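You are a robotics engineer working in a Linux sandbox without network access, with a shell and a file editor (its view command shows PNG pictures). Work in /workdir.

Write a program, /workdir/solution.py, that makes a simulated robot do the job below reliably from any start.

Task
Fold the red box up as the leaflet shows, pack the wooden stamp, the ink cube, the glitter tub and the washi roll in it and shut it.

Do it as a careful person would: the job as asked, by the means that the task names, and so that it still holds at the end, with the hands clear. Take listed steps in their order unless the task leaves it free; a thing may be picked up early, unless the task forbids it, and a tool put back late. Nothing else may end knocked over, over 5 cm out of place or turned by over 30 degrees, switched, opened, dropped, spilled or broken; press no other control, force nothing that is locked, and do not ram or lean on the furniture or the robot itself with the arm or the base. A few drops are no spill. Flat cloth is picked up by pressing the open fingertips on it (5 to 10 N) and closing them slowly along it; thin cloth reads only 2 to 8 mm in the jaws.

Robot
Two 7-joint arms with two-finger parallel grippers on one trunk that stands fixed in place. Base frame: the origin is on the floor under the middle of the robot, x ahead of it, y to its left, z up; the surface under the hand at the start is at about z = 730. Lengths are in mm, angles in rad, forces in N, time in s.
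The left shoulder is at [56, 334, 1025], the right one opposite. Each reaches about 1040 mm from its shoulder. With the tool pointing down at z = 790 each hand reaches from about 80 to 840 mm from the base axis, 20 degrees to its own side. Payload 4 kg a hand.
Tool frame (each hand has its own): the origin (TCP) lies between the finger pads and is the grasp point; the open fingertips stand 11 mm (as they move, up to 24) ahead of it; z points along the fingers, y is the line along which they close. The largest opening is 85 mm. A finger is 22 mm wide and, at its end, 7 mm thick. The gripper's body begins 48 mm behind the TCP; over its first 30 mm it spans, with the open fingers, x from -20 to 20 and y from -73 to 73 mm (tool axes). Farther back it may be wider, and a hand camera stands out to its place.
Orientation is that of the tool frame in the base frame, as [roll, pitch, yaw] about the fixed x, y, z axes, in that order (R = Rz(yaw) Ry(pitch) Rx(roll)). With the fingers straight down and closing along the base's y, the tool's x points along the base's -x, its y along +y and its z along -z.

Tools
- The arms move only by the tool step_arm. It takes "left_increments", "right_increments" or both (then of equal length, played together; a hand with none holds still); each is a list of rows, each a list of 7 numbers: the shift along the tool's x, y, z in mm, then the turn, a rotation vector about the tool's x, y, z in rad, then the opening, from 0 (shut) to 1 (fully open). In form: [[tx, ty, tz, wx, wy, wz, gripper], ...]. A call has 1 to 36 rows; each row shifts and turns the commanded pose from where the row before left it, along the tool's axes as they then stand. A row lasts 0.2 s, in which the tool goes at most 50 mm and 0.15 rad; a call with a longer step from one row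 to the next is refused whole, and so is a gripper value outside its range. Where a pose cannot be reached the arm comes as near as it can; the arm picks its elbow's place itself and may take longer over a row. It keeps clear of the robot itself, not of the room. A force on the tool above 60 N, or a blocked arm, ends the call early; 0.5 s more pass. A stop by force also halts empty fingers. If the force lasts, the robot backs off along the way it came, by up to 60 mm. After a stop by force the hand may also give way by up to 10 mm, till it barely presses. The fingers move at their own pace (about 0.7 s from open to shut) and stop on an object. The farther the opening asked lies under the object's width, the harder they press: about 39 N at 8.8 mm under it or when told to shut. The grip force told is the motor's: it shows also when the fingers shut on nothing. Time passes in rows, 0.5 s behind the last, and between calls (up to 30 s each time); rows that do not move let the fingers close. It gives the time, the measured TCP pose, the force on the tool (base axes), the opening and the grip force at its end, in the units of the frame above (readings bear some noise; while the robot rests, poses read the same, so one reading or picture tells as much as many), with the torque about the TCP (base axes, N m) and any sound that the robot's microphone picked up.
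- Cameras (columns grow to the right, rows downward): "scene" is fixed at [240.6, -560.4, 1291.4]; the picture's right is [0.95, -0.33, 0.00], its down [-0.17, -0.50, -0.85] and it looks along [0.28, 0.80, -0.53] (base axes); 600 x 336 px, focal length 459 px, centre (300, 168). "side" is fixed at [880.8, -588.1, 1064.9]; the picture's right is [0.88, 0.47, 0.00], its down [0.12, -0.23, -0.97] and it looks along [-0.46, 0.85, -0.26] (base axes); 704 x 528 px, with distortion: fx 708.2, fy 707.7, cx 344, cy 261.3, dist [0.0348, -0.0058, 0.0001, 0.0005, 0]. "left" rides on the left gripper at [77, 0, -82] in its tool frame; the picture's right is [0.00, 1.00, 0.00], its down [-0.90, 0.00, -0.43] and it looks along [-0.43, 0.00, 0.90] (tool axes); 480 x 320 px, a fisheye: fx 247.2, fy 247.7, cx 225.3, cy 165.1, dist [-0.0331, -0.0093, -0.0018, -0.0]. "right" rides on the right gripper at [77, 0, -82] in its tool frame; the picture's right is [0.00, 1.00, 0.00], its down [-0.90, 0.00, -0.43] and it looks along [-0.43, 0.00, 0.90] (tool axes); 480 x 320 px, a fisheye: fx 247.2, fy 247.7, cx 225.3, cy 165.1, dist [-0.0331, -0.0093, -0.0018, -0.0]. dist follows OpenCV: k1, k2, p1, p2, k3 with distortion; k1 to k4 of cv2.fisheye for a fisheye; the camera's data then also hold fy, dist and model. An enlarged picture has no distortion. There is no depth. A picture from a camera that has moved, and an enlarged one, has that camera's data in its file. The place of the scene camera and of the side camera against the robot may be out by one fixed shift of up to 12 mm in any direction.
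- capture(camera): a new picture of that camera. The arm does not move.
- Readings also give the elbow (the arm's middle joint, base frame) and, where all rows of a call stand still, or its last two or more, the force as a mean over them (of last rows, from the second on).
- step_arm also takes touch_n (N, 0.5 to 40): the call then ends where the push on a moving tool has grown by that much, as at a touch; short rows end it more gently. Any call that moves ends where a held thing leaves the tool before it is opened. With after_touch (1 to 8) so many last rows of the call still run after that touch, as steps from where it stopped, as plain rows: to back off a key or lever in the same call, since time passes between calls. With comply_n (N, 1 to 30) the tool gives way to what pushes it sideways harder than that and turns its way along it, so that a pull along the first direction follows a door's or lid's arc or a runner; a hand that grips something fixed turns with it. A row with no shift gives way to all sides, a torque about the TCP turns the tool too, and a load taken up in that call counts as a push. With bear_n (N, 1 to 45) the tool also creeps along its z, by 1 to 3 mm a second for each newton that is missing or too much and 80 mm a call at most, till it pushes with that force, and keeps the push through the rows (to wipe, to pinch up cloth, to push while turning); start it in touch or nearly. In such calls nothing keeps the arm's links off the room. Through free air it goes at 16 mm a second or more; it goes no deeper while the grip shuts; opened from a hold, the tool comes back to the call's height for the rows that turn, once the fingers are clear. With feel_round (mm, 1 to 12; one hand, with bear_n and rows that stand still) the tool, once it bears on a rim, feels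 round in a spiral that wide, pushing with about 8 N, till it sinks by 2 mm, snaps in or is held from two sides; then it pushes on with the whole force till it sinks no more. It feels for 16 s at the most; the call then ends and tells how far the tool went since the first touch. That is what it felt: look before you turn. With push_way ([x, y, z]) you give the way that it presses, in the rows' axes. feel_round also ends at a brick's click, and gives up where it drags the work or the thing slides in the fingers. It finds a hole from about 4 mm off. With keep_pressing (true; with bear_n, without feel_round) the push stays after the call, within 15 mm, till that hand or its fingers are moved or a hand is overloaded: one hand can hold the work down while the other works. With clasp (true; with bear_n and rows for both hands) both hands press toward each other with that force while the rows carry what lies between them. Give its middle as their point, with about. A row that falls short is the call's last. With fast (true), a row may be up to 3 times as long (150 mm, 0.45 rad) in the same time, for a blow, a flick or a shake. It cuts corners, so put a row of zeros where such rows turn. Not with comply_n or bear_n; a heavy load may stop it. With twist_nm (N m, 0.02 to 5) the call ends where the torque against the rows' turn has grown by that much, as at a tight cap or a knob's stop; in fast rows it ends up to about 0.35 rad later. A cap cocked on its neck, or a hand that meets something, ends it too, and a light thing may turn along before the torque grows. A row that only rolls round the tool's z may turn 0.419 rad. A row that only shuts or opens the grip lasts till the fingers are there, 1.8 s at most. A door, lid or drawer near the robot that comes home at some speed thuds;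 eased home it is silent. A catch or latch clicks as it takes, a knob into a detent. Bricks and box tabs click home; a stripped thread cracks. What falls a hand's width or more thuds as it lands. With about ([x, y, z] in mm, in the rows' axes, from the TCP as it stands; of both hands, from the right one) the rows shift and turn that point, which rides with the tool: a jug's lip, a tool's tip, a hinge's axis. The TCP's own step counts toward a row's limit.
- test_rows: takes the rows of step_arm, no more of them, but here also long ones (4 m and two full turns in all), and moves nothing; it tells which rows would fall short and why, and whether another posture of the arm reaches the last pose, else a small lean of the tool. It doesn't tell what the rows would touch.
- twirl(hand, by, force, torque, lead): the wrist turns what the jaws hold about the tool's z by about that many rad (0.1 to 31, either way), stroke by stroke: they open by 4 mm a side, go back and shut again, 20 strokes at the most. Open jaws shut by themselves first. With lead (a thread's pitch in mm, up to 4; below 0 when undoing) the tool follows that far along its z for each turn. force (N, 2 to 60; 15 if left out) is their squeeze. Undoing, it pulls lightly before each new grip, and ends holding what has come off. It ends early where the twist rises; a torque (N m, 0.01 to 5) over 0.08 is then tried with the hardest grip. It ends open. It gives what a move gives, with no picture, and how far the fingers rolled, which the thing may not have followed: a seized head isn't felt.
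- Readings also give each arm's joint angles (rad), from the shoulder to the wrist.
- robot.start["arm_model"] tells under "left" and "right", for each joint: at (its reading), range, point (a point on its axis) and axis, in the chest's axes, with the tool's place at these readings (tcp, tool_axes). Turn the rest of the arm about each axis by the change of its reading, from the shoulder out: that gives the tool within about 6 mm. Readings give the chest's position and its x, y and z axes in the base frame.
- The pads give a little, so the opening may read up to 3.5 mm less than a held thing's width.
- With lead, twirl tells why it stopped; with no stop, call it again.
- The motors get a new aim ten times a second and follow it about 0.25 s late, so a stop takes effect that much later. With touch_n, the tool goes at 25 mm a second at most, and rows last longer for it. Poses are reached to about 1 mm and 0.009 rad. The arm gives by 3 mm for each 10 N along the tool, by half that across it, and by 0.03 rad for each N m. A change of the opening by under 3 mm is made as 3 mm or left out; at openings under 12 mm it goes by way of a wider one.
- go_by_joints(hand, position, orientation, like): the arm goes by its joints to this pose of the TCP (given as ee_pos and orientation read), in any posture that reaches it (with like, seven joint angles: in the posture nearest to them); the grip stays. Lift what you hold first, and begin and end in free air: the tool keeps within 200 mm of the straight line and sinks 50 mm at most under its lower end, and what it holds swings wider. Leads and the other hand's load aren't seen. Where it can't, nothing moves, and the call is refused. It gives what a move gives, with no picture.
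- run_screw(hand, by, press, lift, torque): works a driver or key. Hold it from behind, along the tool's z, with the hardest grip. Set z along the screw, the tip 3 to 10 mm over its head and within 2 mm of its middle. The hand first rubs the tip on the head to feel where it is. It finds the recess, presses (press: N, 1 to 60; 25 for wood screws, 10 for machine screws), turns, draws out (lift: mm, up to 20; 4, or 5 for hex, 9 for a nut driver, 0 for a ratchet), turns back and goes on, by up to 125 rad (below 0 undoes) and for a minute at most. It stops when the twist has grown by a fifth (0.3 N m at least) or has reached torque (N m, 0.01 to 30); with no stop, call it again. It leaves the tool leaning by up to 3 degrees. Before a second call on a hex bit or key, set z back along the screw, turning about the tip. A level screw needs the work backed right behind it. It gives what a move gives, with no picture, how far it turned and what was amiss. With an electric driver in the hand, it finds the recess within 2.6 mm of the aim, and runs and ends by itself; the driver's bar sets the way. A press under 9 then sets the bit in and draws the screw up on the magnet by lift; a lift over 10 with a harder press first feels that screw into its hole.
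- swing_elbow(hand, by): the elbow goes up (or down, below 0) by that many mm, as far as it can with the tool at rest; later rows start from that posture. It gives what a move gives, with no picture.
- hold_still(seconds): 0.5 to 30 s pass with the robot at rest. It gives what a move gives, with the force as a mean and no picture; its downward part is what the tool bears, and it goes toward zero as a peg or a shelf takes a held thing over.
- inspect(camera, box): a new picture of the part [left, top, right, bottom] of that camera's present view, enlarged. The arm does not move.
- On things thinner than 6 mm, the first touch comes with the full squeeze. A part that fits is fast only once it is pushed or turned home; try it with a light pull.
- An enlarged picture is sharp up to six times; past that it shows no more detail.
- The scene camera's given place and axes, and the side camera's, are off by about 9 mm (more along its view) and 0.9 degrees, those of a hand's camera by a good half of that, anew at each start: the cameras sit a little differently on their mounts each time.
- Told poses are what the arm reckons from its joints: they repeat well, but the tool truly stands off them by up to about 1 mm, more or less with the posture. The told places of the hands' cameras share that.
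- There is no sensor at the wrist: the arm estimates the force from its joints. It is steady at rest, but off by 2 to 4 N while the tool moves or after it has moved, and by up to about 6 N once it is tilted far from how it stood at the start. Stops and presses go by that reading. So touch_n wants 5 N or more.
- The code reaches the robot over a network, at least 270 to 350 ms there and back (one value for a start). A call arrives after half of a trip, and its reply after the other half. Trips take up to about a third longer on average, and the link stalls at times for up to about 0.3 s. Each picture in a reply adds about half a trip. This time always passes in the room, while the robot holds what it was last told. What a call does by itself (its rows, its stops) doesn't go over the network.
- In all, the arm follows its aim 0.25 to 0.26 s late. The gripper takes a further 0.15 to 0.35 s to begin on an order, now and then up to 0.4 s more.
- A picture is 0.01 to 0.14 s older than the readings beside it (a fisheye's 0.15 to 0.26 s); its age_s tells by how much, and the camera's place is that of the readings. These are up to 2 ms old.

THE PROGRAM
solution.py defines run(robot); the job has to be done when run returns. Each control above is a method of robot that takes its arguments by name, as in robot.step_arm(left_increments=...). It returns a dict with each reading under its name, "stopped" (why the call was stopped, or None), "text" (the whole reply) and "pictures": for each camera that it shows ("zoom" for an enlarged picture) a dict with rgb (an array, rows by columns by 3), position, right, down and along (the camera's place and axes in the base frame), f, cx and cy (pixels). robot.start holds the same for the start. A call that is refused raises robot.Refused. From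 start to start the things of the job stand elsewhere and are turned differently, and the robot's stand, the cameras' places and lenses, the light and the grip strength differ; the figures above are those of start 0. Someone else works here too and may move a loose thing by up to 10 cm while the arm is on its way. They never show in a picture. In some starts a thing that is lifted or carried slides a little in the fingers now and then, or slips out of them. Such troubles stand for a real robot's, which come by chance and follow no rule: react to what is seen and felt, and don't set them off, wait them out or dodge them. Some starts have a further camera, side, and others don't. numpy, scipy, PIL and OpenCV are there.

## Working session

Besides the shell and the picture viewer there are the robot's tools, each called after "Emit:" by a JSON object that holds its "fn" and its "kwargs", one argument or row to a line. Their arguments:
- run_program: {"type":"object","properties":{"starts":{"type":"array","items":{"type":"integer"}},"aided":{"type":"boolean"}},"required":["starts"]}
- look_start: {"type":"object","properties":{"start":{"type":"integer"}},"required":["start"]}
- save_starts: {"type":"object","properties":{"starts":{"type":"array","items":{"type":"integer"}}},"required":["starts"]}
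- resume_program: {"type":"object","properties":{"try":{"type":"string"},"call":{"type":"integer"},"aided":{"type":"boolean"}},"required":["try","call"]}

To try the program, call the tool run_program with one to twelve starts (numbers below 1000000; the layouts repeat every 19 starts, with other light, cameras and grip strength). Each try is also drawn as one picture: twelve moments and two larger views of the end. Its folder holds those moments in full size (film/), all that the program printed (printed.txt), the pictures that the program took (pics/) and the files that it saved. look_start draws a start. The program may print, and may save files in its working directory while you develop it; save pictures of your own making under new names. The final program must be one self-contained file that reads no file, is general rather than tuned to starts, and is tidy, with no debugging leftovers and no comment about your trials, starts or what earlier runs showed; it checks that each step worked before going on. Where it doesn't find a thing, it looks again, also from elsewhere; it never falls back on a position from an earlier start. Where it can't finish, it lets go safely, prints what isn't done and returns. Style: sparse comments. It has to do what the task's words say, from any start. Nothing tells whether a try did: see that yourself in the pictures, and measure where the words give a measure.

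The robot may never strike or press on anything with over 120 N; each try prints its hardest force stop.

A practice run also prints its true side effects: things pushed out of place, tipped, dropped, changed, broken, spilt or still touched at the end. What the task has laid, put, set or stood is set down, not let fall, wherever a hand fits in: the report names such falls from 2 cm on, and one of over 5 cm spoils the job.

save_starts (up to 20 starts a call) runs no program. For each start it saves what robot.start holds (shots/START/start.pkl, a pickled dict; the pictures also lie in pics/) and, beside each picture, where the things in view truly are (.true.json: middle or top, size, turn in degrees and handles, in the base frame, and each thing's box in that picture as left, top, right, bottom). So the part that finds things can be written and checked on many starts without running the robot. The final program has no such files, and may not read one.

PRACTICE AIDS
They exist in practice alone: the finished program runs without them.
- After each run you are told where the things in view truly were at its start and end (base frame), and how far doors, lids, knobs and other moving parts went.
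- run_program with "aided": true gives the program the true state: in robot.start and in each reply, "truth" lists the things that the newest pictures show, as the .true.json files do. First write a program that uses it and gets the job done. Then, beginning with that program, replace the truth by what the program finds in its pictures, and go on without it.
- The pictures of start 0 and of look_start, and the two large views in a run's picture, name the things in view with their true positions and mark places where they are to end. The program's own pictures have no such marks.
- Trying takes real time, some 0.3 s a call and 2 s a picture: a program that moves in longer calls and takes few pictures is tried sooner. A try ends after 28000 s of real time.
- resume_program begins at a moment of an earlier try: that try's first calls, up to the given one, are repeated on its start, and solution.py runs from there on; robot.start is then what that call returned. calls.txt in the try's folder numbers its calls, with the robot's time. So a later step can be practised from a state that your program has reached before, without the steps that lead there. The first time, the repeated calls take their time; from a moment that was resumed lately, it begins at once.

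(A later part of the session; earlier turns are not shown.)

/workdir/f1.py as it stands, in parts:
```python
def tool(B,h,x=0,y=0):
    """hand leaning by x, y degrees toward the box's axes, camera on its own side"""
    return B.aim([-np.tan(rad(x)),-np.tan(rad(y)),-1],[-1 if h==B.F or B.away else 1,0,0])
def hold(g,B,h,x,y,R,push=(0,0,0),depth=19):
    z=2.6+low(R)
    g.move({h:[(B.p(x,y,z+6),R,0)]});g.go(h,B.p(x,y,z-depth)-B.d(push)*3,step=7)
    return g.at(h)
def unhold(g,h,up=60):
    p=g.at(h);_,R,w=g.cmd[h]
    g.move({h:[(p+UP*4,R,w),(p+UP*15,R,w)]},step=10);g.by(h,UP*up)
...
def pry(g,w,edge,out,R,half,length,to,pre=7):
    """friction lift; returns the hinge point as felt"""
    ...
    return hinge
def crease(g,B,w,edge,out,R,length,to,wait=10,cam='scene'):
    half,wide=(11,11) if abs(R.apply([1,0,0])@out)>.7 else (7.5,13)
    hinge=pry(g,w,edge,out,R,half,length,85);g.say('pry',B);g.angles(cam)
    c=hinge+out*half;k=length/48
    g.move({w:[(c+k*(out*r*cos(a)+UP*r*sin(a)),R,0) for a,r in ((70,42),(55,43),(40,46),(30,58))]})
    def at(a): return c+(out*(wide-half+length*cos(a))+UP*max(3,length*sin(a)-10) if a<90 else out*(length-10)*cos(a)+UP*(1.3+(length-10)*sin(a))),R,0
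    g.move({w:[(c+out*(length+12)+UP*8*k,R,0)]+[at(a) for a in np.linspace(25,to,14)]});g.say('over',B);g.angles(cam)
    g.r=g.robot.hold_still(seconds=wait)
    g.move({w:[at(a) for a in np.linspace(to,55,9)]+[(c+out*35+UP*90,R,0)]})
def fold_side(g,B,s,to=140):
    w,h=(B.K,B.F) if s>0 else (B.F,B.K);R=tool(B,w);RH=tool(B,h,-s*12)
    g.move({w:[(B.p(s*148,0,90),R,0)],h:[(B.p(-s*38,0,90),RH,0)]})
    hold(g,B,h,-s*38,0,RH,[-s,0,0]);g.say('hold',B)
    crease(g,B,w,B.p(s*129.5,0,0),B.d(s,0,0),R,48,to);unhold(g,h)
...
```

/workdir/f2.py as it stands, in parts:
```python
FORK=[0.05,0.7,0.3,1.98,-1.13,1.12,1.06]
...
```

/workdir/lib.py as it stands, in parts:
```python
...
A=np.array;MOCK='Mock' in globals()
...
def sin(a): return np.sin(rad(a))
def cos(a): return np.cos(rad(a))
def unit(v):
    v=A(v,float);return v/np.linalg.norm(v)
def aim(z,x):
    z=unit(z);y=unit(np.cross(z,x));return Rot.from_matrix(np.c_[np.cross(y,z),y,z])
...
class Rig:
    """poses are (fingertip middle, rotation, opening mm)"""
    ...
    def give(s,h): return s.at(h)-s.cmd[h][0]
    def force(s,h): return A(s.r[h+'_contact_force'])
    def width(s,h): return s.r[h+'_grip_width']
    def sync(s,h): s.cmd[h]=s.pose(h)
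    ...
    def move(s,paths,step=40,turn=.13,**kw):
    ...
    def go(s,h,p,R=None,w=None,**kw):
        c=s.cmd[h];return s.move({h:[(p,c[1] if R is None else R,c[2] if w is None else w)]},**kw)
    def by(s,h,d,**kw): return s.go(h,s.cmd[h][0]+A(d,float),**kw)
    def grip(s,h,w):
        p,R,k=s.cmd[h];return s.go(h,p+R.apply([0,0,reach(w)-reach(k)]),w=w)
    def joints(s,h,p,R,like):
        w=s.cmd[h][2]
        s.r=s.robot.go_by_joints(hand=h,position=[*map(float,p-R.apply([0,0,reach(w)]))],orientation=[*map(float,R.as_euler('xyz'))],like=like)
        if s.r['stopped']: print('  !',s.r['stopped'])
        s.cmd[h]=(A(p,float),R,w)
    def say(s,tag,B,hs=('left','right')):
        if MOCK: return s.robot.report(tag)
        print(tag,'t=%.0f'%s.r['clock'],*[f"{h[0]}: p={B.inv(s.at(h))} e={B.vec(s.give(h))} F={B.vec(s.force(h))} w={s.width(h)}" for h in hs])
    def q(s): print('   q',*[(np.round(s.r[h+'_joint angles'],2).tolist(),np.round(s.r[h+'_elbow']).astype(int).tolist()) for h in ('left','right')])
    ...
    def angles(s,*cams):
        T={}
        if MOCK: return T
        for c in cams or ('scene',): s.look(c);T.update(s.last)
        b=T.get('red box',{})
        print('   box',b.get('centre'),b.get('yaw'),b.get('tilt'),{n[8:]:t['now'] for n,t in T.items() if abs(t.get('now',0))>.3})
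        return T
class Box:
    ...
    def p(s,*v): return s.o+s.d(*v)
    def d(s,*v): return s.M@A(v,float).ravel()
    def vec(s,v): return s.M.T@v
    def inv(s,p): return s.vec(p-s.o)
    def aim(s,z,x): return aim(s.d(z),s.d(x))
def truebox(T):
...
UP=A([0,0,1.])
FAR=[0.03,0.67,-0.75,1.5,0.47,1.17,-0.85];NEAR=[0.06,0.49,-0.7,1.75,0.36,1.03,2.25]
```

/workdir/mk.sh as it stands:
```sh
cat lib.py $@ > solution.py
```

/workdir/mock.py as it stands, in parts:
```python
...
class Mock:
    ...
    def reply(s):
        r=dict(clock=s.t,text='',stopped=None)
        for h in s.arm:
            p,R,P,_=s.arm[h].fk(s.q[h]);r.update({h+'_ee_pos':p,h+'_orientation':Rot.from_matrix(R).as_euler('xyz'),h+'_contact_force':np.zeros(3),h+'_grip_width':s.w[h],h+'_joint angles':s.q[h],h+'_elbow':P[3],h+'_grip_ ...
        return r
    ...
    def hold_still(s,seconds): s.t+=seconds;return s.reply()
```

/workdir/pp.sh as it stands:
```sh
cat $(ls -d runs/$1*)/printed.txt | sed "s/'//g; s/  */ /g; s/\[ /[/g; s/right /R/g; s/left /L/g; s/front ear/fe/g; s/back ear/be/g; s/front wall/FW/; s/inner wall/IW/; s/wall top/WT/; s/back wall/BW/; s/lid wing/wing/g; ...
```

```bash
cd /workdir && sh pp.sh 026 200 | head -32
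```

```text
start t=382 l: p=[0.1 137.8 99.9] e=[0. 0. 0.] F=[-0.5 1.7 0.9] w=0.0 r: p=[1.5 295.1 88.7] e=[0. 0. 0.] F=[-1.8 -1.4 -1.1] w=0.0
 ! the Lupper arm leant on something, up to 23 N
j t=402 l: p=[0.2 -230.1 130. ] e=[0.2 -0.1 0. ] F=[1.2 1. -1.2] w=0.0 r: p=[-0.6 0. 150.4] e=[-0.6 0. 0.4] F=[-2. -0.6 -0.9] w=0.0
pinch t=407 r: p=[-0. -68.2 11.2] e=[-0. -0.2 0.1] F=[-0.3 -0.3 -0.4] w=9.7
 box [482, -40, 732.0] 179.0 0 {IW: 90.6, FW: 89.6, WT: 90, Lfe: 89.6, Rside: 89.4, Lside: 89.4, Rbe: 78.2, Lbe: 73.0}
rock t=410 r: p=[0.1 -56. 60. ] e=[0.1 -0.1 0.9] F=[-2.4 -3. 0.4] w=9.7
 box [482, -45, 760.0] 179.0 18 {IW: 90.8, FW: 90.5, WT: 89.8, Lfe: 90, Rside: 89.4, Lside: 89.3, Rbe: 78.2, Lbe: 73.1, BW: 11, lid: 7.1}
rock t=413 r: p=[-0.4 -20. 110.8] e=[-0.4 -0.4 3.3] F=[-1.9 -7.1 4.2] w=14.1
 box [481, -70, 793.0] 179.0 36 {IW: 90.8, FW: 90.5, WT: 89.8, Lfe: 90, Rside: 89.4, Lside: 89, Rbe: 77.9, Lbe: 74.3, BW: 13.5, lid: 22.8}
rock t=418 r: p=[-1.2 90.5 142. ] e=[-1.2 3.4 1.7] F=[-2.3 -1.8 5.2] w=22.4
 box [481, -116, 804.0] 179.0 91 {IW: 117.2, FW: 90.4, WT: 62.4, Lfe: 89.9, Rside: 88, Lside: 88, BW: 90.5, lid: 13, Rbe: 90, Lbe: 90.0}
held t=429 r: p=[-0. 88.1 141.5] e=[-0. 1. 1.1] F=[-1.5 -4.5 1.5] w=9.2
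level t=438 r: p=[-0.3 -67. 12.5] e=[-0.3 1. 0.5] F=[-1.7 -0.5 -0.5] w=9.2
 box [482, -41, 732.0] 179.0 0 {IW: 117.1, FW: 90.4, WT: 62.5, Lfe: 89.9, Rside: 88, Lside: 88, Rbe: 84, Lbe: 84, BW: 41.6, lid: 12.5}
 box [482, -19, 760.0] 179.0 24 {WT: 19.4, IW: 116, FW: 84.5, Lfe: 89.2, Lside: 89.4, Rside: 89.4, Lbe: 85.3, Rbe: 85.3, BW: 39.3, lid: 12.5}
 box [481, -18, 761.0] 179.0 24 {WT: 46.4, IW: 96.9, FW: 85.7, Lfe: 89.3, Lside: 89, Rside: 89, Lbe: 84.3, Rbe: 84.3, BW: 35.9, lid: 11.7, Lwing: 95.5}
brace t=454 l: p=[0.3 -75.2 44.2] e=[0.3 -0.2 0.2] F=[-0.9 0.7 1.7] w=0.0 r: p=[-0.4 282.1 45.4] e=[-0.4 2.1 5.4] F=[-1.6 -3.6 12.6] w=10.3
 box [475, -368, 731.0] 179.0 0 {WT: 66.7, IW: 113.1, FW: 90.5, Lfe: 90, Rside: 88.2, Lside: 88.2, Rbe: 83.2, Lbe: 83.2, BW: 36.2, lid: 11.6}
 ! heard: click, click | stopped in row 19 (Rhand): the held thing Lthe tool; the commanded pose is now the measured one
wall t=461 l: p=[0.3 -75. 43.8] e=[0.3 0. -0.2] F=[-0.1 1.6 0.6] w=0.0 r: p=[-2. 81. 39.] e=[-2. 3. 4.] F=[-1. 4.6 9.3] w=0.0
 box [479, -177, 782.0] 178.0 46 {WT: 87.5, IW: 91.7, FW: 89.4, Lfe: 89.6, Rside: 89.2, Lside: 89.2, Rbe: 79, Lbe: 73.9, BW: 10.7, lid: 8.5}
slid t=470 l: p=[0.1 -75.1 43.7] e=[0.1 -0.1 -0.3] F=[-0.2 1.7 0.7] w=0.0 r: p=[0.1 46.7 141.4] e=[0.1 -0.7 -0.2] F=[-0.9 -3.3 -1.8] w=0.0
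 box [479, -162, 731.0] -179.0 0 {WT: 87.4, FW: 89.4, IW: 91.7, Lfe: 89.6, Lside: 89.1, Rside: 89.2, Rbe: 78.5, Lbe: 73.3, BW: 10.9, Lwing: 95.3}
lid50 t=474 l: p=[0.1 -75.1 43.7] e=[0.1 -0.1 -0.3] F=[-0.2 1.8 0.7] w=0.0 r: p=[0.4 3.4 116.9] e=[0.4 -1.1 -0.4] F=[-2.1 -1.8 -0.9] w=0.0
 box [479, -162, 731.0] -179.0 0 {WT: 87.4, FW: 89.4, IW: 91.7, Lfe: 89.6, Lside: 89.1, Rside: 89.2, Rbe: 78.5, Lbe: 73.3, BW: 10.9, Lwing: 95.3}
lid68 t=477 l: p=[0.1 -75.2 43.7] e=[0.1 -0.2 -0.3] F=[-0.1 1.7 0.8] w=0.0 r: p=[0.3 -13.9 92.1] e=[0.3 -0.7 -1.1] F=[-2.1 -3.1 0.5] w=0.0
 box [479, -162, 731.0] -179.0 0 {WT: 87.4, FW: 89.4, IW: 91.7, Lfe: 89.6, Lside: 89.1, Rside: 89.2, Lbe: 73.3, Rbe: 78.5, BW: 10.9, lid: 9.5}
lid78 t=480 l: p=[0.1 -75.1 43.7] e=[0.1 -0.1 -0.3] F=[-0.2 1.7 0.6] w=0.0 r: p=[0.5 -20.5 77.2] e=[0.5 -0.9 -0.7] F=[-3.5 -1.5 -1.5] w=0.0
 box [479, -162, 731.0] -179.0 0 {WT: 87.4, FW: 89.4, IW: 91.7, Lfe: 89.6, Lside: 89.1, Rside: 89.2, Rbe: 78.5, Lbe: 73.3, BW: 10.9, lid: 9.5}
lid92 t=483 l: p=[0.1 -75.2 43.7] e=[0.1 -0.2 -0.3] F=[-0.4 1.8 0.6] w=0.0 r: p=[0.1 -24. 54.5] e=[0.1 -0.3 -0.4] F=[-2.5 -2.8 0.1] w=0.0
 box [479, -162, 731.0] -179.0 0 {WT: 87.4, FW: 89.4, IW: 91.7, Lfe: 89.6, Lside: 89.1, Rside: 89.2, Lbe: 73.3, Rbe: 78.5, BW: 10.9, lid: 9.5}
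press t=485 l: p=[0.1 -75.1 43.7] e=[0.1 -0.1 -0.3] F=[-0.2 1.7 0.7] w=0.0 r: p=[0.2 -36.3 43.8] e=[0.2 -1.3 -0.2] F=[-1.5 -2.8 -1.4] w=0.0
```

View /workdir/runs/026_start2/film.png

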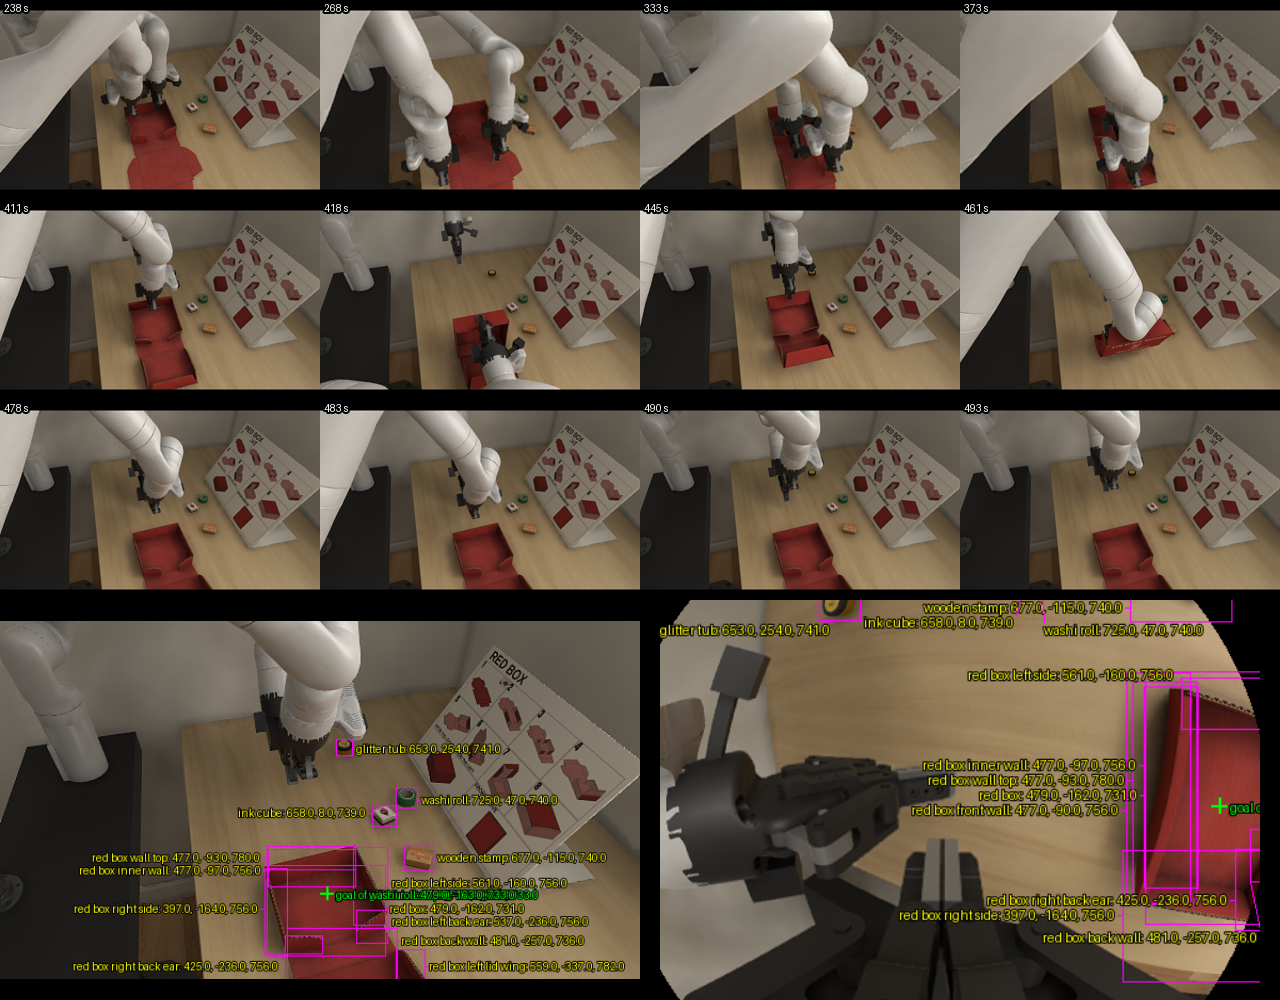

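```bash
cd /workdir && sh pp.sh 022 230 | grep -A1 -E '^(ear|over)' | cut -c1-230; cat runs/026_start2/calls.txt | sed -n 176,186p
```

```text
over t=42 l: p=[-41.6 2.1 5.9] e=[-6.6 2.1 20.1] F=[0.3 -3.5 31. ] w=0.0 r: p=[62.4 0.3 28.5] e=[0.9 0.3 2.8] F=[4. 1. 5.6] w=0.0
 box [464, -37, 731.0] 179.0 0 {Rside: 136.4, Rfe: -3.5, Rbe: -3.4}
--
over t=80 l: p=[-68.1 -1. 28.9] e=[-4.6 -1. 3.1] F=[-8.8 0.6 5.9] w=0.0 r: p=[36.2 -0.8 5. ] e=[1.2 -0.8 19.1] F=[8.1 5.8 41.6] w=0.0
 box [464, -36, 731.0] 179.0 0 {Lside: 136.5, Rside: 81.3, Lbe: -3.6, Lfe: -3.6, Rbe: -0.9, Rfe: -0.9}
--
ear t=111 l: p=[-3.2 -24.9 4.2] e=[-3.2 0.1 13.1] F=[3.4 -4.7 27.9] w=0.0 r: p=[46.7 51.2 31. ] e=[-0.9 0.6 -1. ] F=[-2.1 -0.7 0.1] w=0.0
 box [468, -35, 731.0] -180.0 0 {Rbe: 136.8, Rside: 78.3, Lside: 81.7, Lfe: -1.1, Rfe: -0.9, Lbe: -1.1}
ear t=124 l: p=[-3.3 -24.6 4.2] e=[-3.3 0.4 13.1] F=[3.1 -4.1 27.6] w=0.0 r: p=[-47.4 51.4 31.4] e=[0.2 0.9 -0.6] F=[-0.9 -1.1 -0.3] w=0.0
 box [468, -35, 731.0] -180.0 0 {Lbe: 128, Lside: 82.8, Rside: 75.4, Lfe: -1.1, Rfe: -0.9, Rbe: 78.4}
--
ear t=145 l: p=[47.2 -50.9 31.3] e=[-0.4 -0.3 -0.7] F=[-1. -1.6 0.6] w=0.0 r: p=[-1.2 25.3 3.4] e=[-1.2 0.3 12.2] F=[4.2 2.7 29. ] w=0.0
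 box [469, -35, 731.0] -180.0 0 {Rfe: 132.1, Rbe: 78.4, Rside: 80.8, Lbe: 73.2, Lside: 78.3, Lfe: -1.1}
ear t=159 l: p=[-48.4 -51.4 30.3] e=[-0.8 -0.8 -1.7] F=[0.7 -1.4 0.2] w=0.0 r: p=[-1.9 24.8 3.3] e=[-1.9 -0.2 12.2] F=[2.8 2. 29. ] w=0.0
 box [469, -35, 731.0] -179.0 0 {Lfe: 130.6, Lside: 78.7, Rbe: 78.4, Lbe: 73.2, Rside: 77.3, Rfe: 75.9}
176 381.9 s capture
177 382.4 s capture
178 384.8 s step_arm
179 390.5 s go_by_joints
180 391.9 s step_arm
181 401.9 s go_by_joints
182 403.9 s step_arm
183 405.5 s step_arm
184 407.4 s hold_still
185 407.8 s capture
186 410.3 s step_arm
```

```bash
cd /workdir && python3 - <<'EOF'
s=open('f1.py').read()
a=s.index('def crease');b=s.index('def fold_side')
s=s[:a]+'''def crease(g,B,w,edge,out,R,length,to,wait=10,cam='scene',lifted=False):
    half,wide=(11,11) if abs(R.apply([1,0,0])@out)>.7 else (7.5,13)
    k=length/48
    if lifted: c=edge+out*(half-length);g.go(w,c+out*(length+16)+UP*70,R)
    else:
        c=pry(g,w,edge,out,R,half,length,85)+out*half;g.say('pry',B);g.angles(cam)
        g.move({w:[(c+k*(out*r*cos(a)+UP*r*sin(a)),R,0) for a,r in ((70,42),(55,43),(40,46),(30,58))]})
    def at(a): return c+(out*(wide-half+length*cos(a))+UP*max(3,length*sin(a)-10) if a<90 else out*(length-10)*cos(a)+UP*(1.3+(length-10)*sin(a))),R,0
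    g.move({w:[(c+out*(length+14)+UP*8*k,R,0)]+[at(a) for a in np.linspace(25,to,14)]});g.say('over',B);g.angles(cam)
    g.r=g.robot.hold_still(seconds=wait)
    g.move({w:[at(a) for a in np.linspace(to,55,9)]+[(c+out*35+UP*90,R,0)]})
'''+s[b:]
open('f1.py','w').write(s)
s=open('lib.py').read()
a=s.index("        b=T.get('red box',{})");b=s.index("        return T\nclass Box")
s=s[:a]+'''        b=T.get('red box',{});N={'left front ear':'Lfe','right front ear':'Rfe','left back ear':'Lbe','right back ear':'Rbe','front wall':'FW','inner wall':'IW','wall top':'WT','back wall':'BW','left lid wing':'Lw','right lid wing':'Rw','lid flap':'flap','lid':'lid','left side':'Ls','right side':'Rs'}
        now={N[n[8:]]:round(t['now']) for n,t in T.items() if 'now' in t and n[8:] in N};old=getattr(s,'old',{});s.old={**old,**now}
        print('   box',*[round(v) for v in b.get('centre',[])],b.get('yaw'),b.get('tilt'),*[f'{n}={v}' for n,v in now.items() if abs(v-old.get(n,0))>1])
'''+s[b:]
s=s.replace("""*[f"{h[0]}: p={B.inv(s.at(h))} e={B.vec(s.give(h))} F={B.vec(s.force(h))} w={s.width(h)}" for h in hs])""","""*[f"{h[0]}: p={fmt(B.inv(s.at(h)))} e={fmt(B.vec(s.give(h)))} F={fmt(B.vec(s.force(h)))}"+(f" w={s.width(h)}" if s.width(h) else '') for h in hs])""")
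s=s.replace("def unit(v):","def fmt(v): return ','.join('%.0f'%x for x in v)\ndef unit(v):")
open('lib.py','w').write(s)
EOF
cat > f3.py <<'EOF'
LID=[0.35,0.6,0.3,1.75,-0.3,1.0,-0.1]
def roll(B,a,cam=-1): return B.aim([0,-sin(a),-cos(a)],[cam,0,0])
def repress(g,B,to=148):
    w=B.K;R=tool(B,w,0,15)
    for s in (1,-1):
        def at(a,z=32):
            n=A([cos(a),sin(a)]);k=1.3+11*abs(n[0])+14*abs(n[1])
            return B.p(s*(81.5-38*sin(a)+k*n[0]),68+38*cos(a)+k*n[1],z),R,0
        g.move({w:[at(55,90),at(55)]});g.move({w:[at(a) for a in np.linspace(55,to,9)]});g.say('ear',B);g.angles()
        g.r=g.robot.hold_still(seconds=10)
        g.move({w:[at(a) for a in np.linspace(to,55,8)]+[at(55,90)]});g.angles()
def raise_back(g,B,X=0):
    w,h=B.K,B.F;out=B.d(0,1,0)
    g.go(w,B.p(30,200,130));Box.away=True;R=tool(B,w);RL=roll(B,32)
    g.joints(w,B.p(X,305,110),R,LID);g.say('j',B)
    g.grip(h,35);g.by(h,UP*70);g.grip(h,0);RH=roll(B,-12);g.joints(h,B.p(0,5,100),RH,FAR)
    hold(g,B,h,0,5,RH);g.say('hold',B)
    hinge=pry(g,w,B.p(X,291,0),out,R,7.5,38,65);g.say('pry',B);g.angles()
    g.move({w:[(hinge+out*(7.5+r*cos(a))+UP*r*sin(a),R,0) for a,r in ((50,34),(35,40),(25,58))]});g.angles()
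    g.go(w,B.p(X,310,8),RL)
    g.move({w:[(B.p(X,*v),RL,0) for v in ((280,6),(250,20),(200,30))]},step=12);g.say('up',B);g.angles(h)
    for v in ((150,25),(110,25),(80,35)):
        g.go(w,B.p(X,*v),step=12);g.say('slide',B);g.angles(h)
    g.r=g.robot.hold_still(seconds=1)
    g.go(w,B.p(X,150,15),step=12);g.go(w,B.p(X,290,15));g.go(w,B.p(X,320,120),R);g.say('back',B);g.angles('scene',h)
    unhold(g,h,70);g.angles('scene',h)
def tip_back(g,B):
    h=B.F;RH=roll(B,-27)
    g.move({h:[(B.p(0,66+99*cos(a),6+99*sin(a)),RH,0) for a in np.linspace(85,5,10)]},step=8);g.say('tipped',B);g.angles('scene',h)
    hold(g,B,h,0,165,RH,depth=22);g.say('hold',B);g.angles('scene',h)
def fold_lid(g,B):
    w,h=B.K,B.F;R=tool(B,w,0,8)
    for e,o,to in (((114.5,205),(1,0),157),((-114.5,205),(-1,0),157),((0,291),(0,1),170)):
        if o[1]: R=tool(B,w,0,12)
        g.move({w:[(B.p(B.inv(g.at(w))[0],260,110),R,0),(B.p(e[0]+18*o[0],260,110),R,0)]})
        crease(g,B,w,B.p(*e,0),B.d(*o,0),R,38,to,cam=h,lifted=o[1]);g.angles(h)
    g.go(w,B.p(0,330,120))
def tip_forward(g,B):
    h=B.F;RH=g.cmd[h][1];unhold(g,h,0)
    g.move({h:[(B.p(0,66+99*cos(a),6+99*sin(a)),RH,0) for a in np.linspace(10,85,10)]},step=8);g.say('let',B);g.angles('scene',h)
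EOF
cat > f4.py <<'EOF'
def shut_lid(g,B):
    w,h=B.K,B.F;RH=roll(B,-35);RL=roll(B,35)
    g.go(h,B.p(0,0,130),roll(B,0));g.joints(h,B.p(0,-75,110),RH,FORK)
    g.go(h,B.p(0,-75,58));g.go(h,B.p(0,-75,44),step=5);g.say('brace',B);g.angles()
    g.move({w:[(B.p(0,310,15),RL,0)]})
    g.move({w:[(B.p(0,*v),RL,0) for v in ((200,20),(135,15),(110,25),(80,35))]},step=12);g.say('wall',B);g.angles('scene',h)
    g.r=g.robot.hold_still(seconds=5)
    def at(a,r=95): return B.p(0,71.5-r*sin(a)+9*cos(a),49.3+r*cos(a)+9*sin(a)),roll(B,np.interp(a,[0,90],[35,30])),0
    g.move({w:[at(10,30),at(20)]},step=12);g.say('slid',B);g.angles('scene',h)
    for a0,a1 in ((20,50),(50,68),(68,78),(78,92)):
        g.move({w:[at(a) for a in np.linspace(a0,a1,5)[1:]]},step=6);g.say('lid%d'%a1,B);g.angles('scene',h)
EOF
cat > e.py <<'EOF'
def run(robot):
    g=Rig(robot);B=Box(470,-29,180);w,h='left','right'
    for k in g.cmd: g.cmd[k]=(g.cmd[k][0],g.cmd[k][1],0);g.sync(k)
    unhold(g,h,30);g.go(w,B.p(-45,-68,9),w=8);g.go(h,B.p(60,80,95))
    repress(g,B)
    raise_back(g,B)
    tip_back(g,B)
    fold_lid(g,B)
    tip_forward(g,B)
    if not MOCK: B=truebox(g.angles('scene',w,h))
    shut_lid(g,B)
    g.go(h,B.p(0,-35,44),step=5);g.say('press',B);g.angles('scene',w)
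    g.by(h,UP*30,step=5);g.say('lift',B);g.angles('scene',w)
    g.by(h,UP*100);g.angles('scene',w);g.by(w,UP*50);g.angles('scene',w)
EOF
cat > t.py <<'EOF'
from mock import *
for f in ('lib','f1','f2','f3','f4','e'): exec(open(f+'.py').read())
r=Mock();g=Rig(r);B=Box(470,-29,180)
g.grip('left',0);g.grip('right',0)
g.joints('right',B.p(60,-68,50),tool(B,'right',0,24),NEAR);g.joints('left',B.p(-45,-175,110),tool(B,'left',0,-45),FORK);g.go('left',B.p(-45,-68,9),tool(B,'left'));g.say('j',B)
r.start.update(r.reply())
run(r)
EOF
python3 t.py | cut -c1-125; sh mk.sh f1.py f2.py f3.py f4.py e.py
```

```text
  [j] hand (14, 'rbody', 'lblock') arms 59 y -434..432 xmax 617 zlow 54 lim 0.21 |q6| 0.32 q4 1.35 err 0.0 ([0.93, 0.95, 0.66
  [ear] hand (14, 'lblock', 'rbody') arms 52 y -497..113 xmax 617 zlow 54 lim 0.43 |q6| 0.33 q4 1.52 err 0.0 ([0.93, 0.95, 0.
  [ear] hand (11, 'llink3', 'rlink3') arms 108 y -465..113 xmax 617 zlow 54 lim 0.43 |q6| 0.37 q4 1.52 err 0.0 ([0.93, 0.95, 
  [j] hand (11, 'llink3', 'rlink3') arms 108 y -528..113 xmax 617 zlow 54 lim 0.37 |q6| 0.61 q4 1.52 err 0.0 ([0.93, 0.95, 0.
  [hold] hand (192, 'llink3', 'rlink3') arms 274 y -396..333 xmax 617 zlow 22 lim 0.62 |q6| 0.58 q4 1.48 err 0.0 ([0.27, 0.97
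  [pry] hand (164, 'llink3', 'rlink3') arms 249 y -396..299 xmax 572 zlow 22 lim 0.54 |q6| 0.47 q4 1.63 err 0.0 ([0.27, 0.97,
  [up] hand (143, 'llink3', 'rfinger') arms 258 y -566..299 xmax 572 zlow 22 lim 0.55 |q6| 0.54 q4 1.63 err 0.0 ([0.27, 0.97,
  [slide] hand (95, 'llink3', 'rlink2') arms 299 y -493..299 xmax 572 zlow 22 lim 0.55 |q6| 0.53 q4 1.63 err 0.0 ([0.27, 0.97
  [slide] hand (56, 'llink3', 'rlink2') arms 259 y -468..299 xmax 572 zlow 22 lim 0.55 |q6| 0.48 q4 1.63 err 0.0 ([0.27, 0.97
  [slide] hand (29, 'llink3', 'rlink2') arms 229 y -443..299 xmax 572 zlow 22 lim 0.55 |q6| 0.47 q4 1.63 err 0.0 ([0.27, 0.97
  [back] hand (38, 'llink3', 'rlink2') arms 239 y -546..299 xmax 572 zlow 22 lim 0.55 |q6| 0.48 q4 1.63 err 0.0 ([0.27, 0.97,
  [tipped] hand (96, 'llink3', 'rlink3') arms 242 y -411..354 xmax 572 zlow 26 lim 0.64 |q6| 0.48 q4 1.44 err 0.0 ([0.37, 1.0
  [hold] hand (105, 'llink3', 'rlink3') arms 247 y -411..256 xmax 572 zlow 9 lim 0.64 |q6| 0.43 q4 1.43 err 0.0 ([0.39, 1.12,
  [pry] hand (25, 'llink3', 'rcam') arms 175 y -392..249 xmax 572 zlow 9 lim 0.13 |q6| 0.12 q4 1.43 err 0.0 ([0.39, 1.12, -0.
  [over] hand (17, 'llink3', 'rbody') arms 161 y -375..249 xmax 572 zlow 9 lim 0.11 |q6| 0.13 q4 1.43 err 0.0 ([0.39, 1.12, -
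  [pry] hand (17, 'llink3', 'rbody') arms 161 y -385..249 xmax 704 zlow 9 lim 0.21 |q6| 0.27 q4 1.42 err 0.0 ([0.39, 1.12, -0
  [over] hand (17, 'llink3', 'rbody') arms 161 y -346..249 xmax 711 zlow 9 lim 0.77 |q6| 0.43 q4 1.43 err 0.0 ([0.39, 1.12, -
  [over] hand (7, 'llink3', 'rlink3') arms 161 y -463..249 xmax 694 zlow 9 lim 0.55 |q6| 0.43 q4 1.43 err 0.0 ([0.39, 1.12, -
  [let] hand (7, 'llink3', 'rlink3') arms 201 y -478..354 xmax 572 zlow 9 lim 0.55 |q6| 0.43 q4 1.43 err 0.0 ([0.12, 0.88, -0
  [brace] hand (196, 'llink3', 'rlink3') arms 298 y -478..337 xmax 572 zlow 62 lim 0.57 |q6| 0.72 q4 1.37 err 0.0 ([0.38, 0.7
  [wall] hand (134, 'lfinger', 'rfinger') arms 445 y -580..287 xmax 572 zlow 33 lim 0.55 |q6| 0.51 q4 1.83 err 0.0 ([0.38, 0.
  [slid] hand (104, 'llink3', 'rfinger') arms 407 y -429..287 xmax 572 zlow 62 lim 0.55 |q6| 0.54 q4 1.90 err 0.0 ([0.38, 0.7
  [lid50] hand (62, 'llink3', 'rfinger') arms 355 y -385..287 xmax 572 zlow 62 lim 0.57 |q6| 0.63 q4 1.88 err 0.0 ([0.38, 0.7
  [lid68] hand (49, 'llink1', 'rfinger') arms 333 y -357..287 xmax 572 zlow 62 lim 0.57 |q6| 0.57 q4 1.88 err 0.0 ([0.38, 0.7
  [lid78] hand (39, 'llink3', 'rlink2') arms 324 y -343..287 xmax 572 zlow 62 lim 0.57 |q6| 0.53 q4 1.87 err 0.0 ([0.38, 0.76
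  [lid92] hand (28, 'llink3', 'rlink3') arms 316 y -336..287 xmax 572 zlow 62 lim 0.57 |q6| 0.47 q4 1.87 err 0.0 ([0.38, 0.76
  [press] hand (15, 'llink3', 'rlink3') arms 305 y -331..287 xmax 572 zlow 62 lim 0.57 |q6| 0.44 q4 1.86 err 0.0 ([0.38, 0.76
  [lift] hand (16, 'llink3', 'rlink3') arms 305 y -325..287 xmax 572 zlow 62 lim 0.57 |q6| 0.46 q4 1.85 err 0.0 ([0.38, 0.76,
```

```bash
cd /workdir && sed -i 's/^LID=.*/LID=[0.6,0.6,0.7,1.75,-0.7,1.0,0.2]/; s/roll(B,-27)/roll(B,-30)/' f3.py && python3 t.py | cut -c1-225 | sed -n 4,18p | sed 's/(\[.*\]) (\[/([/'; sh mk.sh f1.py f2.py f3.py f4.py e.py
```

```text
  [j] hand (11, 'llink3', 'rlink3') arms 108 y -528..113 xmax 617 zlow 54 lim 0.37 |q6| 0.61 q4 1.52 err 0.0 ([0.51, 0.55, 0.75, 1.92, -0.49, 0.86, 0.5], [259, -
  [hold] hand (192, 'llink3', 'rlink3') arms 210 y -396..333 xmax 617 zlow 22 lim 0.61 |q6| 0.58 q4 1.48 err 0.0 ([0.51, 0.55, 0.75, 1.92, -0.49, 0.86, 0.5], [259,
  [pry] hand (164, 'llink3', 'rlink3') arms 244 y -396..299 xmax 572 zlow 22 lim 0.53 |q6| 0.58 q4 1.63 err 0.0 ([0.49, 0.71, 0.62, 1.99, -0.66, 0.66, 0.56], [306,
  [up] hand (143, 'llink3', 'rfinger') arms 251 y -565..299 xmax 572 zlow 22 lim 0.54 |q6| 0.58 q4 1.63 err 0.0 ([-0.03, 0.76, 0.22, 1.97, -1.01, 0.86, 1.06], [352
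  [slide] hand (95, 'llink3', 'rlink2') arms 296 y -445..299 xmax 572 zlow 22 lim 0.54 |q6| 0.58 q4 1.63 err 0.0 ([0.06, 0.77, 0.17, 1.99, -1.09, 0.78, 1.02], [353
  [slide] hand (56, 'llink3', 'rlink2') arms 258 y -396..299 xmax 572 zlow 22 lim 0.54 |q6| 0.58 q4 1.63 err 0.0 ([0.13, 0.77, 0.14, 1.99, -1.13, 0.74, 0.97], [350
  [slide] hand (29, 'llink3', 'rlink2') arms 229 y -356..299 xmax 572 zlow 22 lim 0.54 |q6| 0.58 q4 1.63 err 0.0 ([0.2, 0.74, 0.13, 1.98, -1.14, 0.72, 0.9], [341, 
  [back] hand (38, 'llink3', 'rlink2') arms 239 y -545..299 xmax 572 zlow 22 lim 0.54 |q6| 0.58 q4 1.63 err 0.0 ([0.42, 0.51, 0.67, 1.91, -0.41, 0.86, 0.45], [254,
  [tipped] hand (100, 'llink3', 'rlink3') arms 258 y -411..369 xmax 572 zlow 26 lim 0.63 |q6| 0.41 q4 1.48 err 0.0 ([0.42, 0.51, 0.67, 1.91, -0.41, 0.86, 0.45],
  [hold] hand (109, 'llink3', 'rlink3') arms 264 y -411..269 xmax 572 zlow 7 lim 0.63 |q6| 0.36 q4 1.48 err 0.0 ([0.42, 0.51, 0.67, 1.91, -0.41, 0.86, 0.45], [2
  [pry] hand (30, 'rcam', 'llink3') arms 191 y -392..261 xmax 572 zlow 7 lim 0.13 |q6| 0.24 q4 1.48 err 0.0 ([0.45, 0.55, 0.4, 2.26, -0.81, 0.48, 0.64], [263, -
  [over] hand (20, 'llink3', 'rbody') arms 178 y -330..261 xmax 572 zlow 7 lim 0.11 |q6| 0.25 q4 1.48 err 0.0 ([0.41, 0.64, 0.37, 2.18, -0.84, 0.49, 0.67], [294
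  [pry] hand (20, 'llink3', 'rbody') arms 177 y -385..261 xmax 704 zlow 7 lim 0.20 |q6| 0.36 q4 1.44 err 0.0 ([0.41, 0.81, 0.51, 1.66, -0.69, 0.86, 0.45], [345,
  [over] hand (20, 'llink3', 'rbody') arms 175 y -330..261 xmax 711 zlow 7 lim 0.76 |q6| 0.36 q4 1.47 err 0.0 ([0.41, 0.8, 0.48, 1.77, -0.73, 0.76, 0.51], [342,
  [over] hand (11, 'rlink3', 'llink3') arms 175 y -463..261 xmax 694 zlow 7 lim 0.53 |q6| 0.36 q4 1.48 err 0.0 ([0.28, 0.73, 0.4, 2.0, -0.86, 0.65, 0.78], [334,
```

Emit:
{"fn": "resume_program", "kwargs": {
  "try": "024_start2",
  "call": 111,
  "aided": true
}}

```text
start 2: the program ran to its end; ended at 509 s after 138 calls; force stops 0; side effects: none; picture: runs/027_start2/film.png
truly, at the start (base frame, mm): red box middle [473.0, 32.0, 732.0], turned 177.0 degrees; wooden stamp middle [677.0, -115.0, 740.0], turned 57.0 degrees; red box inside top [473.0, 30.0, 733.0], turned 177.0 degrees; ink cube middle [658.0, 8.0, 739.0], turned -166.0 degrees; glitter tub middle [653.0, 254.0, 741.0], turned 74.0 degrees; washi roll middle [725.0, 47.0, 740.0], turned 58.0 degrees; red box left lid wing middle [558.0, -162.0, 731.0], turned to 0.0 degrees (shut 90.0, open 0.0); red box lid middle [463.0, -154.0, 731.0], turned to 0.1 degrees (shut 90.0, open 0.0); red box lid flap middle [459.0, -240.0, 731.0], turned to -0.0 degrees (shut 90.0, open 0.0); red box back wall middle [468.0, -64.0, 732.0], turned to -0.1 degrees (shut 90.0, open 0.0); red box left back ear middle [573.0, -69.0, 732.0], turned to -0.0 degrees (shut 90.0, open 0.0); red box right lid wing middle [368.0, -153.0, 731.0], turned to 0.0 degrees (shut 90.0, open 0.0); red box inner wall middle [480.0, 182.0, 732.0], turned to 0.0 degrees (shut 90.0, open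 0.0); red box wall top middle [479.0, 155.0, 732.0], turned to 0.0 degrees (shut 90.0, open 0.0); red box front wall middle [477.0, 127.0, 732.0], turned to -0.0 degrees (shut 90.0, open 0.0); red box right back ear middle [363.0, -58.0, 732.0], turned to -0.0 degrees (shut 90.0, open 0.0)
truly, at the end (base frame, mm): red box middle [477.0, -56.0, 732.0], turned -179.0 degrees; wooden stamp middle [677.0, -115.0, 740.0], turned 57.0 degrees; red box inside top [477.0, -58.0, 733.0], turned -179.0 degrees; ink cube middle [658.0, 8.0, 739.0], turned -166.0 degrees; glitter tub middle [653.0, 254.0, 741.0], turned 74.0 degrees; washi roll middle [725.0, 47.0, 740.0], turned 58.0 degrees; red box wall top middle [476.0, 12.0, 780.0], turned to 88.5 degrees (shut 90.0, open 0.0); red box front wall middle [476.0, 16.0, 756.0], turned to 89.4 degrees (shut 90.0, open 0.0); red box inner wall middle [476.0, 8.0, 756.0], turned to 90.6 degrees (shut 90.0, open 0.0); red box left side middle [559.0, -55.0, 756.0], turned to 89.3 degrees (shut 90.0, open 0.0); red box right side middle [395.0, -58.0, 756.0], turned to 89.3 degrees (shut 90.0, open 0.0); red box right back ear middle [423.0, -128.0, 756.0], turned to 85.2 degrees (shut 90.0, open 0.0); red box left back ear middle [533.0, -128.0, 756.0], turned to 80.8 degrees (shut 90.0, open 0.0); red box back wall middle [479.0, -152.0, 732.0], turned to -0.0 degrees (shut 90.0, open 0.0); red box lid middle [480.0, -242.0, 731.0], turned to 0.0 degrees (shut 90.0, open 0.0); red box right lid wing middle [385.0, -247.0, 732.0], turned to 0.1 degrees (shut 90.0, open 0.0)
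truly, parts that move: red box left lid wing turns from 90 (shut) to 0 (open) degrees: 0 at the start, 0 to 0.1 on the way, 0.1 at the end; red box lid turns from 90 (shut) to 0 (open) degrees: 0.1 at the start, 0 to 0.1 on the way, 0 at the end; red box lid flap turns from 90 (shut) to 0 (open) degrees: -0 at the start, -0 to 0.2 on the way, 0 at the end; red box back wall turns from 90 (shut) to 0 (open) degrees: -0.1 at the start, -0.2 to -0 on the way, -0 at the end; red box left back ear turns from 90 (shut) to 0 (open) degrees: -0 at the start, -0 to 136.7 on the way, 80.8 at the end; red box right lid wing turns from 90 (shut) to 0 (open) degrees: 0 at the start, 0 to 0.1 on the way, 0.1 at the end; red box inner wall turns from 90 (shut) to 0 (open) degrees: 0 at the start, 0 to 90.6 on the way, 90.6 at the end; red box wall top turns from 90 (shut) to 0 (open) degrees: 0 at the start, 0 to 91.8 on the way, 88.5 at the end
l: p=-1,6,4 e=-1,1,19 F=6,-6,36 r: p=-1,109,26 e=-1,-1,1 F=-2,-2,-0
   box 472 -50 731 -179.0 0
slide t=330 l: p=-1,6,4 e=-1,1,19 F=6,-6,36 r: p=0,80,35 e=0,0,0 F=-3,-2,-1
   box 472 -50 731 -179.0 0
back t=339 l: p=-1,6,4 e=-1,1,19 F=6,-6,35 r: p=-0,319,120 e=-0,-1,0 F=-1,-2,-0
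   box 473 -51 731 -179.0 0
   box 473 -51 732 -179.0 0
tipped t=350 l: p=1,165,14 e=1,0,-1 F=1,1,2 r: p=-1,319,120 e=-1,-1,0 F=-2,-1,0
   box 473 -51 732 -179.0 0
hold t=354 l: p=-1,167,5 e=-1,2,21 F=7,-10,31 r: p=-1,319,121 e=-1,-1,1 F=-2,-1,0
   box 474 -53 732 -179.0 0
   pre 4.4 [-6.7  0.9  4. ] -4.6
   pre 7.1 [-9.2 -0.9  6.1] -5.6
pry t=366 l: p=-5,169,5 e=-5,4,21 F=2,-5,29 r: p=84,205,33 e=-1,-0,0 F=-0,-1,-1
   box 477 -54 732 -179.0 0
over t=372 l: p=-5,169,5 e=-5,4,21 F=2,-5,29 r: p=56,205,12 e=-0,-0,-0 F=0,-1,1
   box 477 -54 732 -179.0 0
   box 477 -54 732 -179.0 0
   pre 2.7 [5.  1.4 4.6] -6.3
   pre 3.0 [5.8 1.5 4.8] -12.1
   pre 3.4 [5.7 2.  2.6] -17.3
pry t=402 l: p=-5,169,5 e=-5,4,21 F=2,-5,29 r: p=-67,204,32 e=0,-1,-0 F=-1,-1,-1
   box 477 -54 732 -179.0 0
over t=408 l: p=-5,169,5 e=-5,4,21 F=2,-5,30 r: p=-39,205,12 e=0,-0,-0 F=-2,-1,0
   box 477 -54 732 -179.0 0
   box 477 -55 732 -179.0 0
over t=430 l: p=-5,169,5 e=-5,4,21 F=2,-4,29 r: p=0,232,6 e=0,-1,-1 F=-1,-2,0
   box 477 -55 732 -179.0 0
   box 477 -55 732 -179.0 0
let t=454 l: p=1,75,105 e=1,0,0 F=0,1,0 r: p=-0,330,120 e=-0,0,-0 F=-1,-1,0
   box 477 -54 732 -179.0 0
   box 477 -54 732 -179.0 0 Rfe=90
brace t=467 l: p=-0,-75,44 e=-0,-0,0 F=1,1,1 r: p=12,305,120 e=-0,0,-0 F=-2,-3,-0
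   box 477 -56 732 -179.0 0
wall t=474 l: p=-0,-75,44 e=-0,-0,0 F=1,1,-0 r: p=-0,80,35 e=-0,-0,-0 F=-2,-2,-2
   box 477 -56 732 -179.0 0
slid t=484 l: p=-0,-75,44 e=-0,0,0 F=1,1,-0 r: p=-1,47,142 e=-1,-0,0 F=-2,-3,-2
   box 477 -56 732 -179.0 0
lid50 t=488 l: p=-0,-75,44 e=-0,0,0 F=1,1,0 r: p=-0,4,117 e=-0,-1,-1 F=-2,-2,-1
   box 477 -56 732 -179.0 0
lid68 t=492 l: p=-0,-75,44 e=-0,0,0 F=1,1,0 r: p=0,-14,92 e=0,-1,-1 F=-3,-3,-1
   box 477 -56 732 -179.0 0
lid78 t=495 l: p=-0,-75,44 e=-0,0,0 F=1,1,0 r: p=0,-20,78 e=0,-0,0 F=-3,-3,-1
   box 477 -56 732 -179.0 0
lid92 t=498 l: p=-0,-75,44 e=-0,0,0 F=1,1,0 r: p=-0,-24,55 e=-0,-0,0 F=-2,-2,-1
   box 477 -56 732 -179.0 0
press t=500 l: p=-0,-75,44 e=-0,0,0 F=1,1,0 r: p=-0,-35,43 e=-0,-0,-1 F=-2,-3,-0
   box 477 -56 732 -179.0 0
lift t=504 l: p=-0,-75,44 e=-0,0,0 F=1,1,0 r: p=0,-35,74 e=0,0,0 F=-1,-2,-1
   box 477 -56 732 -179.0 0
   box 477 -56 732 -179.0 0
   box 477 -56 732 -179.0 0
```

```bash
cd /workdir && sh pp.sh 027 200 | head -26
```

```text
ear t=249 l: p=-46,-66,9 e=-1,2,-0 F=-0,-1,-0 w=9.7 r: p=48,46,19 e=2,1,-13 F=-3,0,-0
 box 470 -30 732 180.0 0 Lfe=90 Rbe=144 IW=90 FW=90 WT=90 Rs=89 Ls=89 Lbe=73
 box 471 -31 732 -180.0 0 Rbe=86
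ear t=268 l: p=-46,-66,9 e=-1,2,-0 F=-1,-1,-1 w=9.7 r: p=-45,47,18 e=1,2,-14 F=-1,-1,-0
 box 472 -31 732 -179.0 0 Lbe=137
 box 472 -31 732 -179.0 0 Lbe=81
j t=292 l: p=-46,-66,9 e=-1,2,-0 F=-2,-0,-0 w=9.7 r: p=-0,305,110 e=-0,0,-0 F=-2,-1,-1
hold t=304 l: p=-0,5,4 e=-0,0,19 F=7,-7,37 r: p=1,305,110 e=1,-0,-0 F=-1,-1,-0
 pre 3.3 [0.5 -4.3 7.2] -5.7
 pre 3.1 [1.1 -4.7 6.6] -11.1
 pre 2.9 [0.7 -4. 6. ] -16.8
pry t=315 l: p=-1,6,4 e=-1,1,19 F=7,-7,37 r: p=0,251,29 e=0,0,0 F=-2,0,0
 box 472 -50 731 -179.0 0
 box 472 -50 731 -179.0 0
up t=323 l: p=-1,6,4 e=-1,1,19 F=7,-7,36 r: p=-0,200,30 e=-0,0,0 F=-0,-2,-0
 box 472 -50 731 -179.0 0
slide t=325 l: p=-1,6,4 e=-1,1,19 F=7,-6,35 r: p=-1,150,26 e=-1,-0,1 F=-3,-2,-0
 box 472 -50 731 -179.0 0
slide t=327 l: p=-1,6,4 e=-1,1,19 F=6,-6,36 r: p=-1,109,26 e=-1,-1,1 F=-2,-2,-0
 box 472 -50 731 -179.0 0
slide t=330 l: p=-1,6,4 e=-1,1,19 F=6,-6,36 r: p=0,80,35 e=0,0,0 F=-3,-2,-1
 box 472 -50 731 -179.0 0
back t=339 l: p=-1,6,4 e=-1,1,19 F=6,-6,35 r: p=-0,319,120 e=-0,-1,0 F=-1,-2,-0
 box 473 -51 731 -179.0 0
 box 473 -51 732 -179.0 0
tipped t=350 l: p=1,165,14 e=1,0,-1 F=1,1,2 r: p=-1,319,120 e=-1,-1,0 F=-2,-1,0
```

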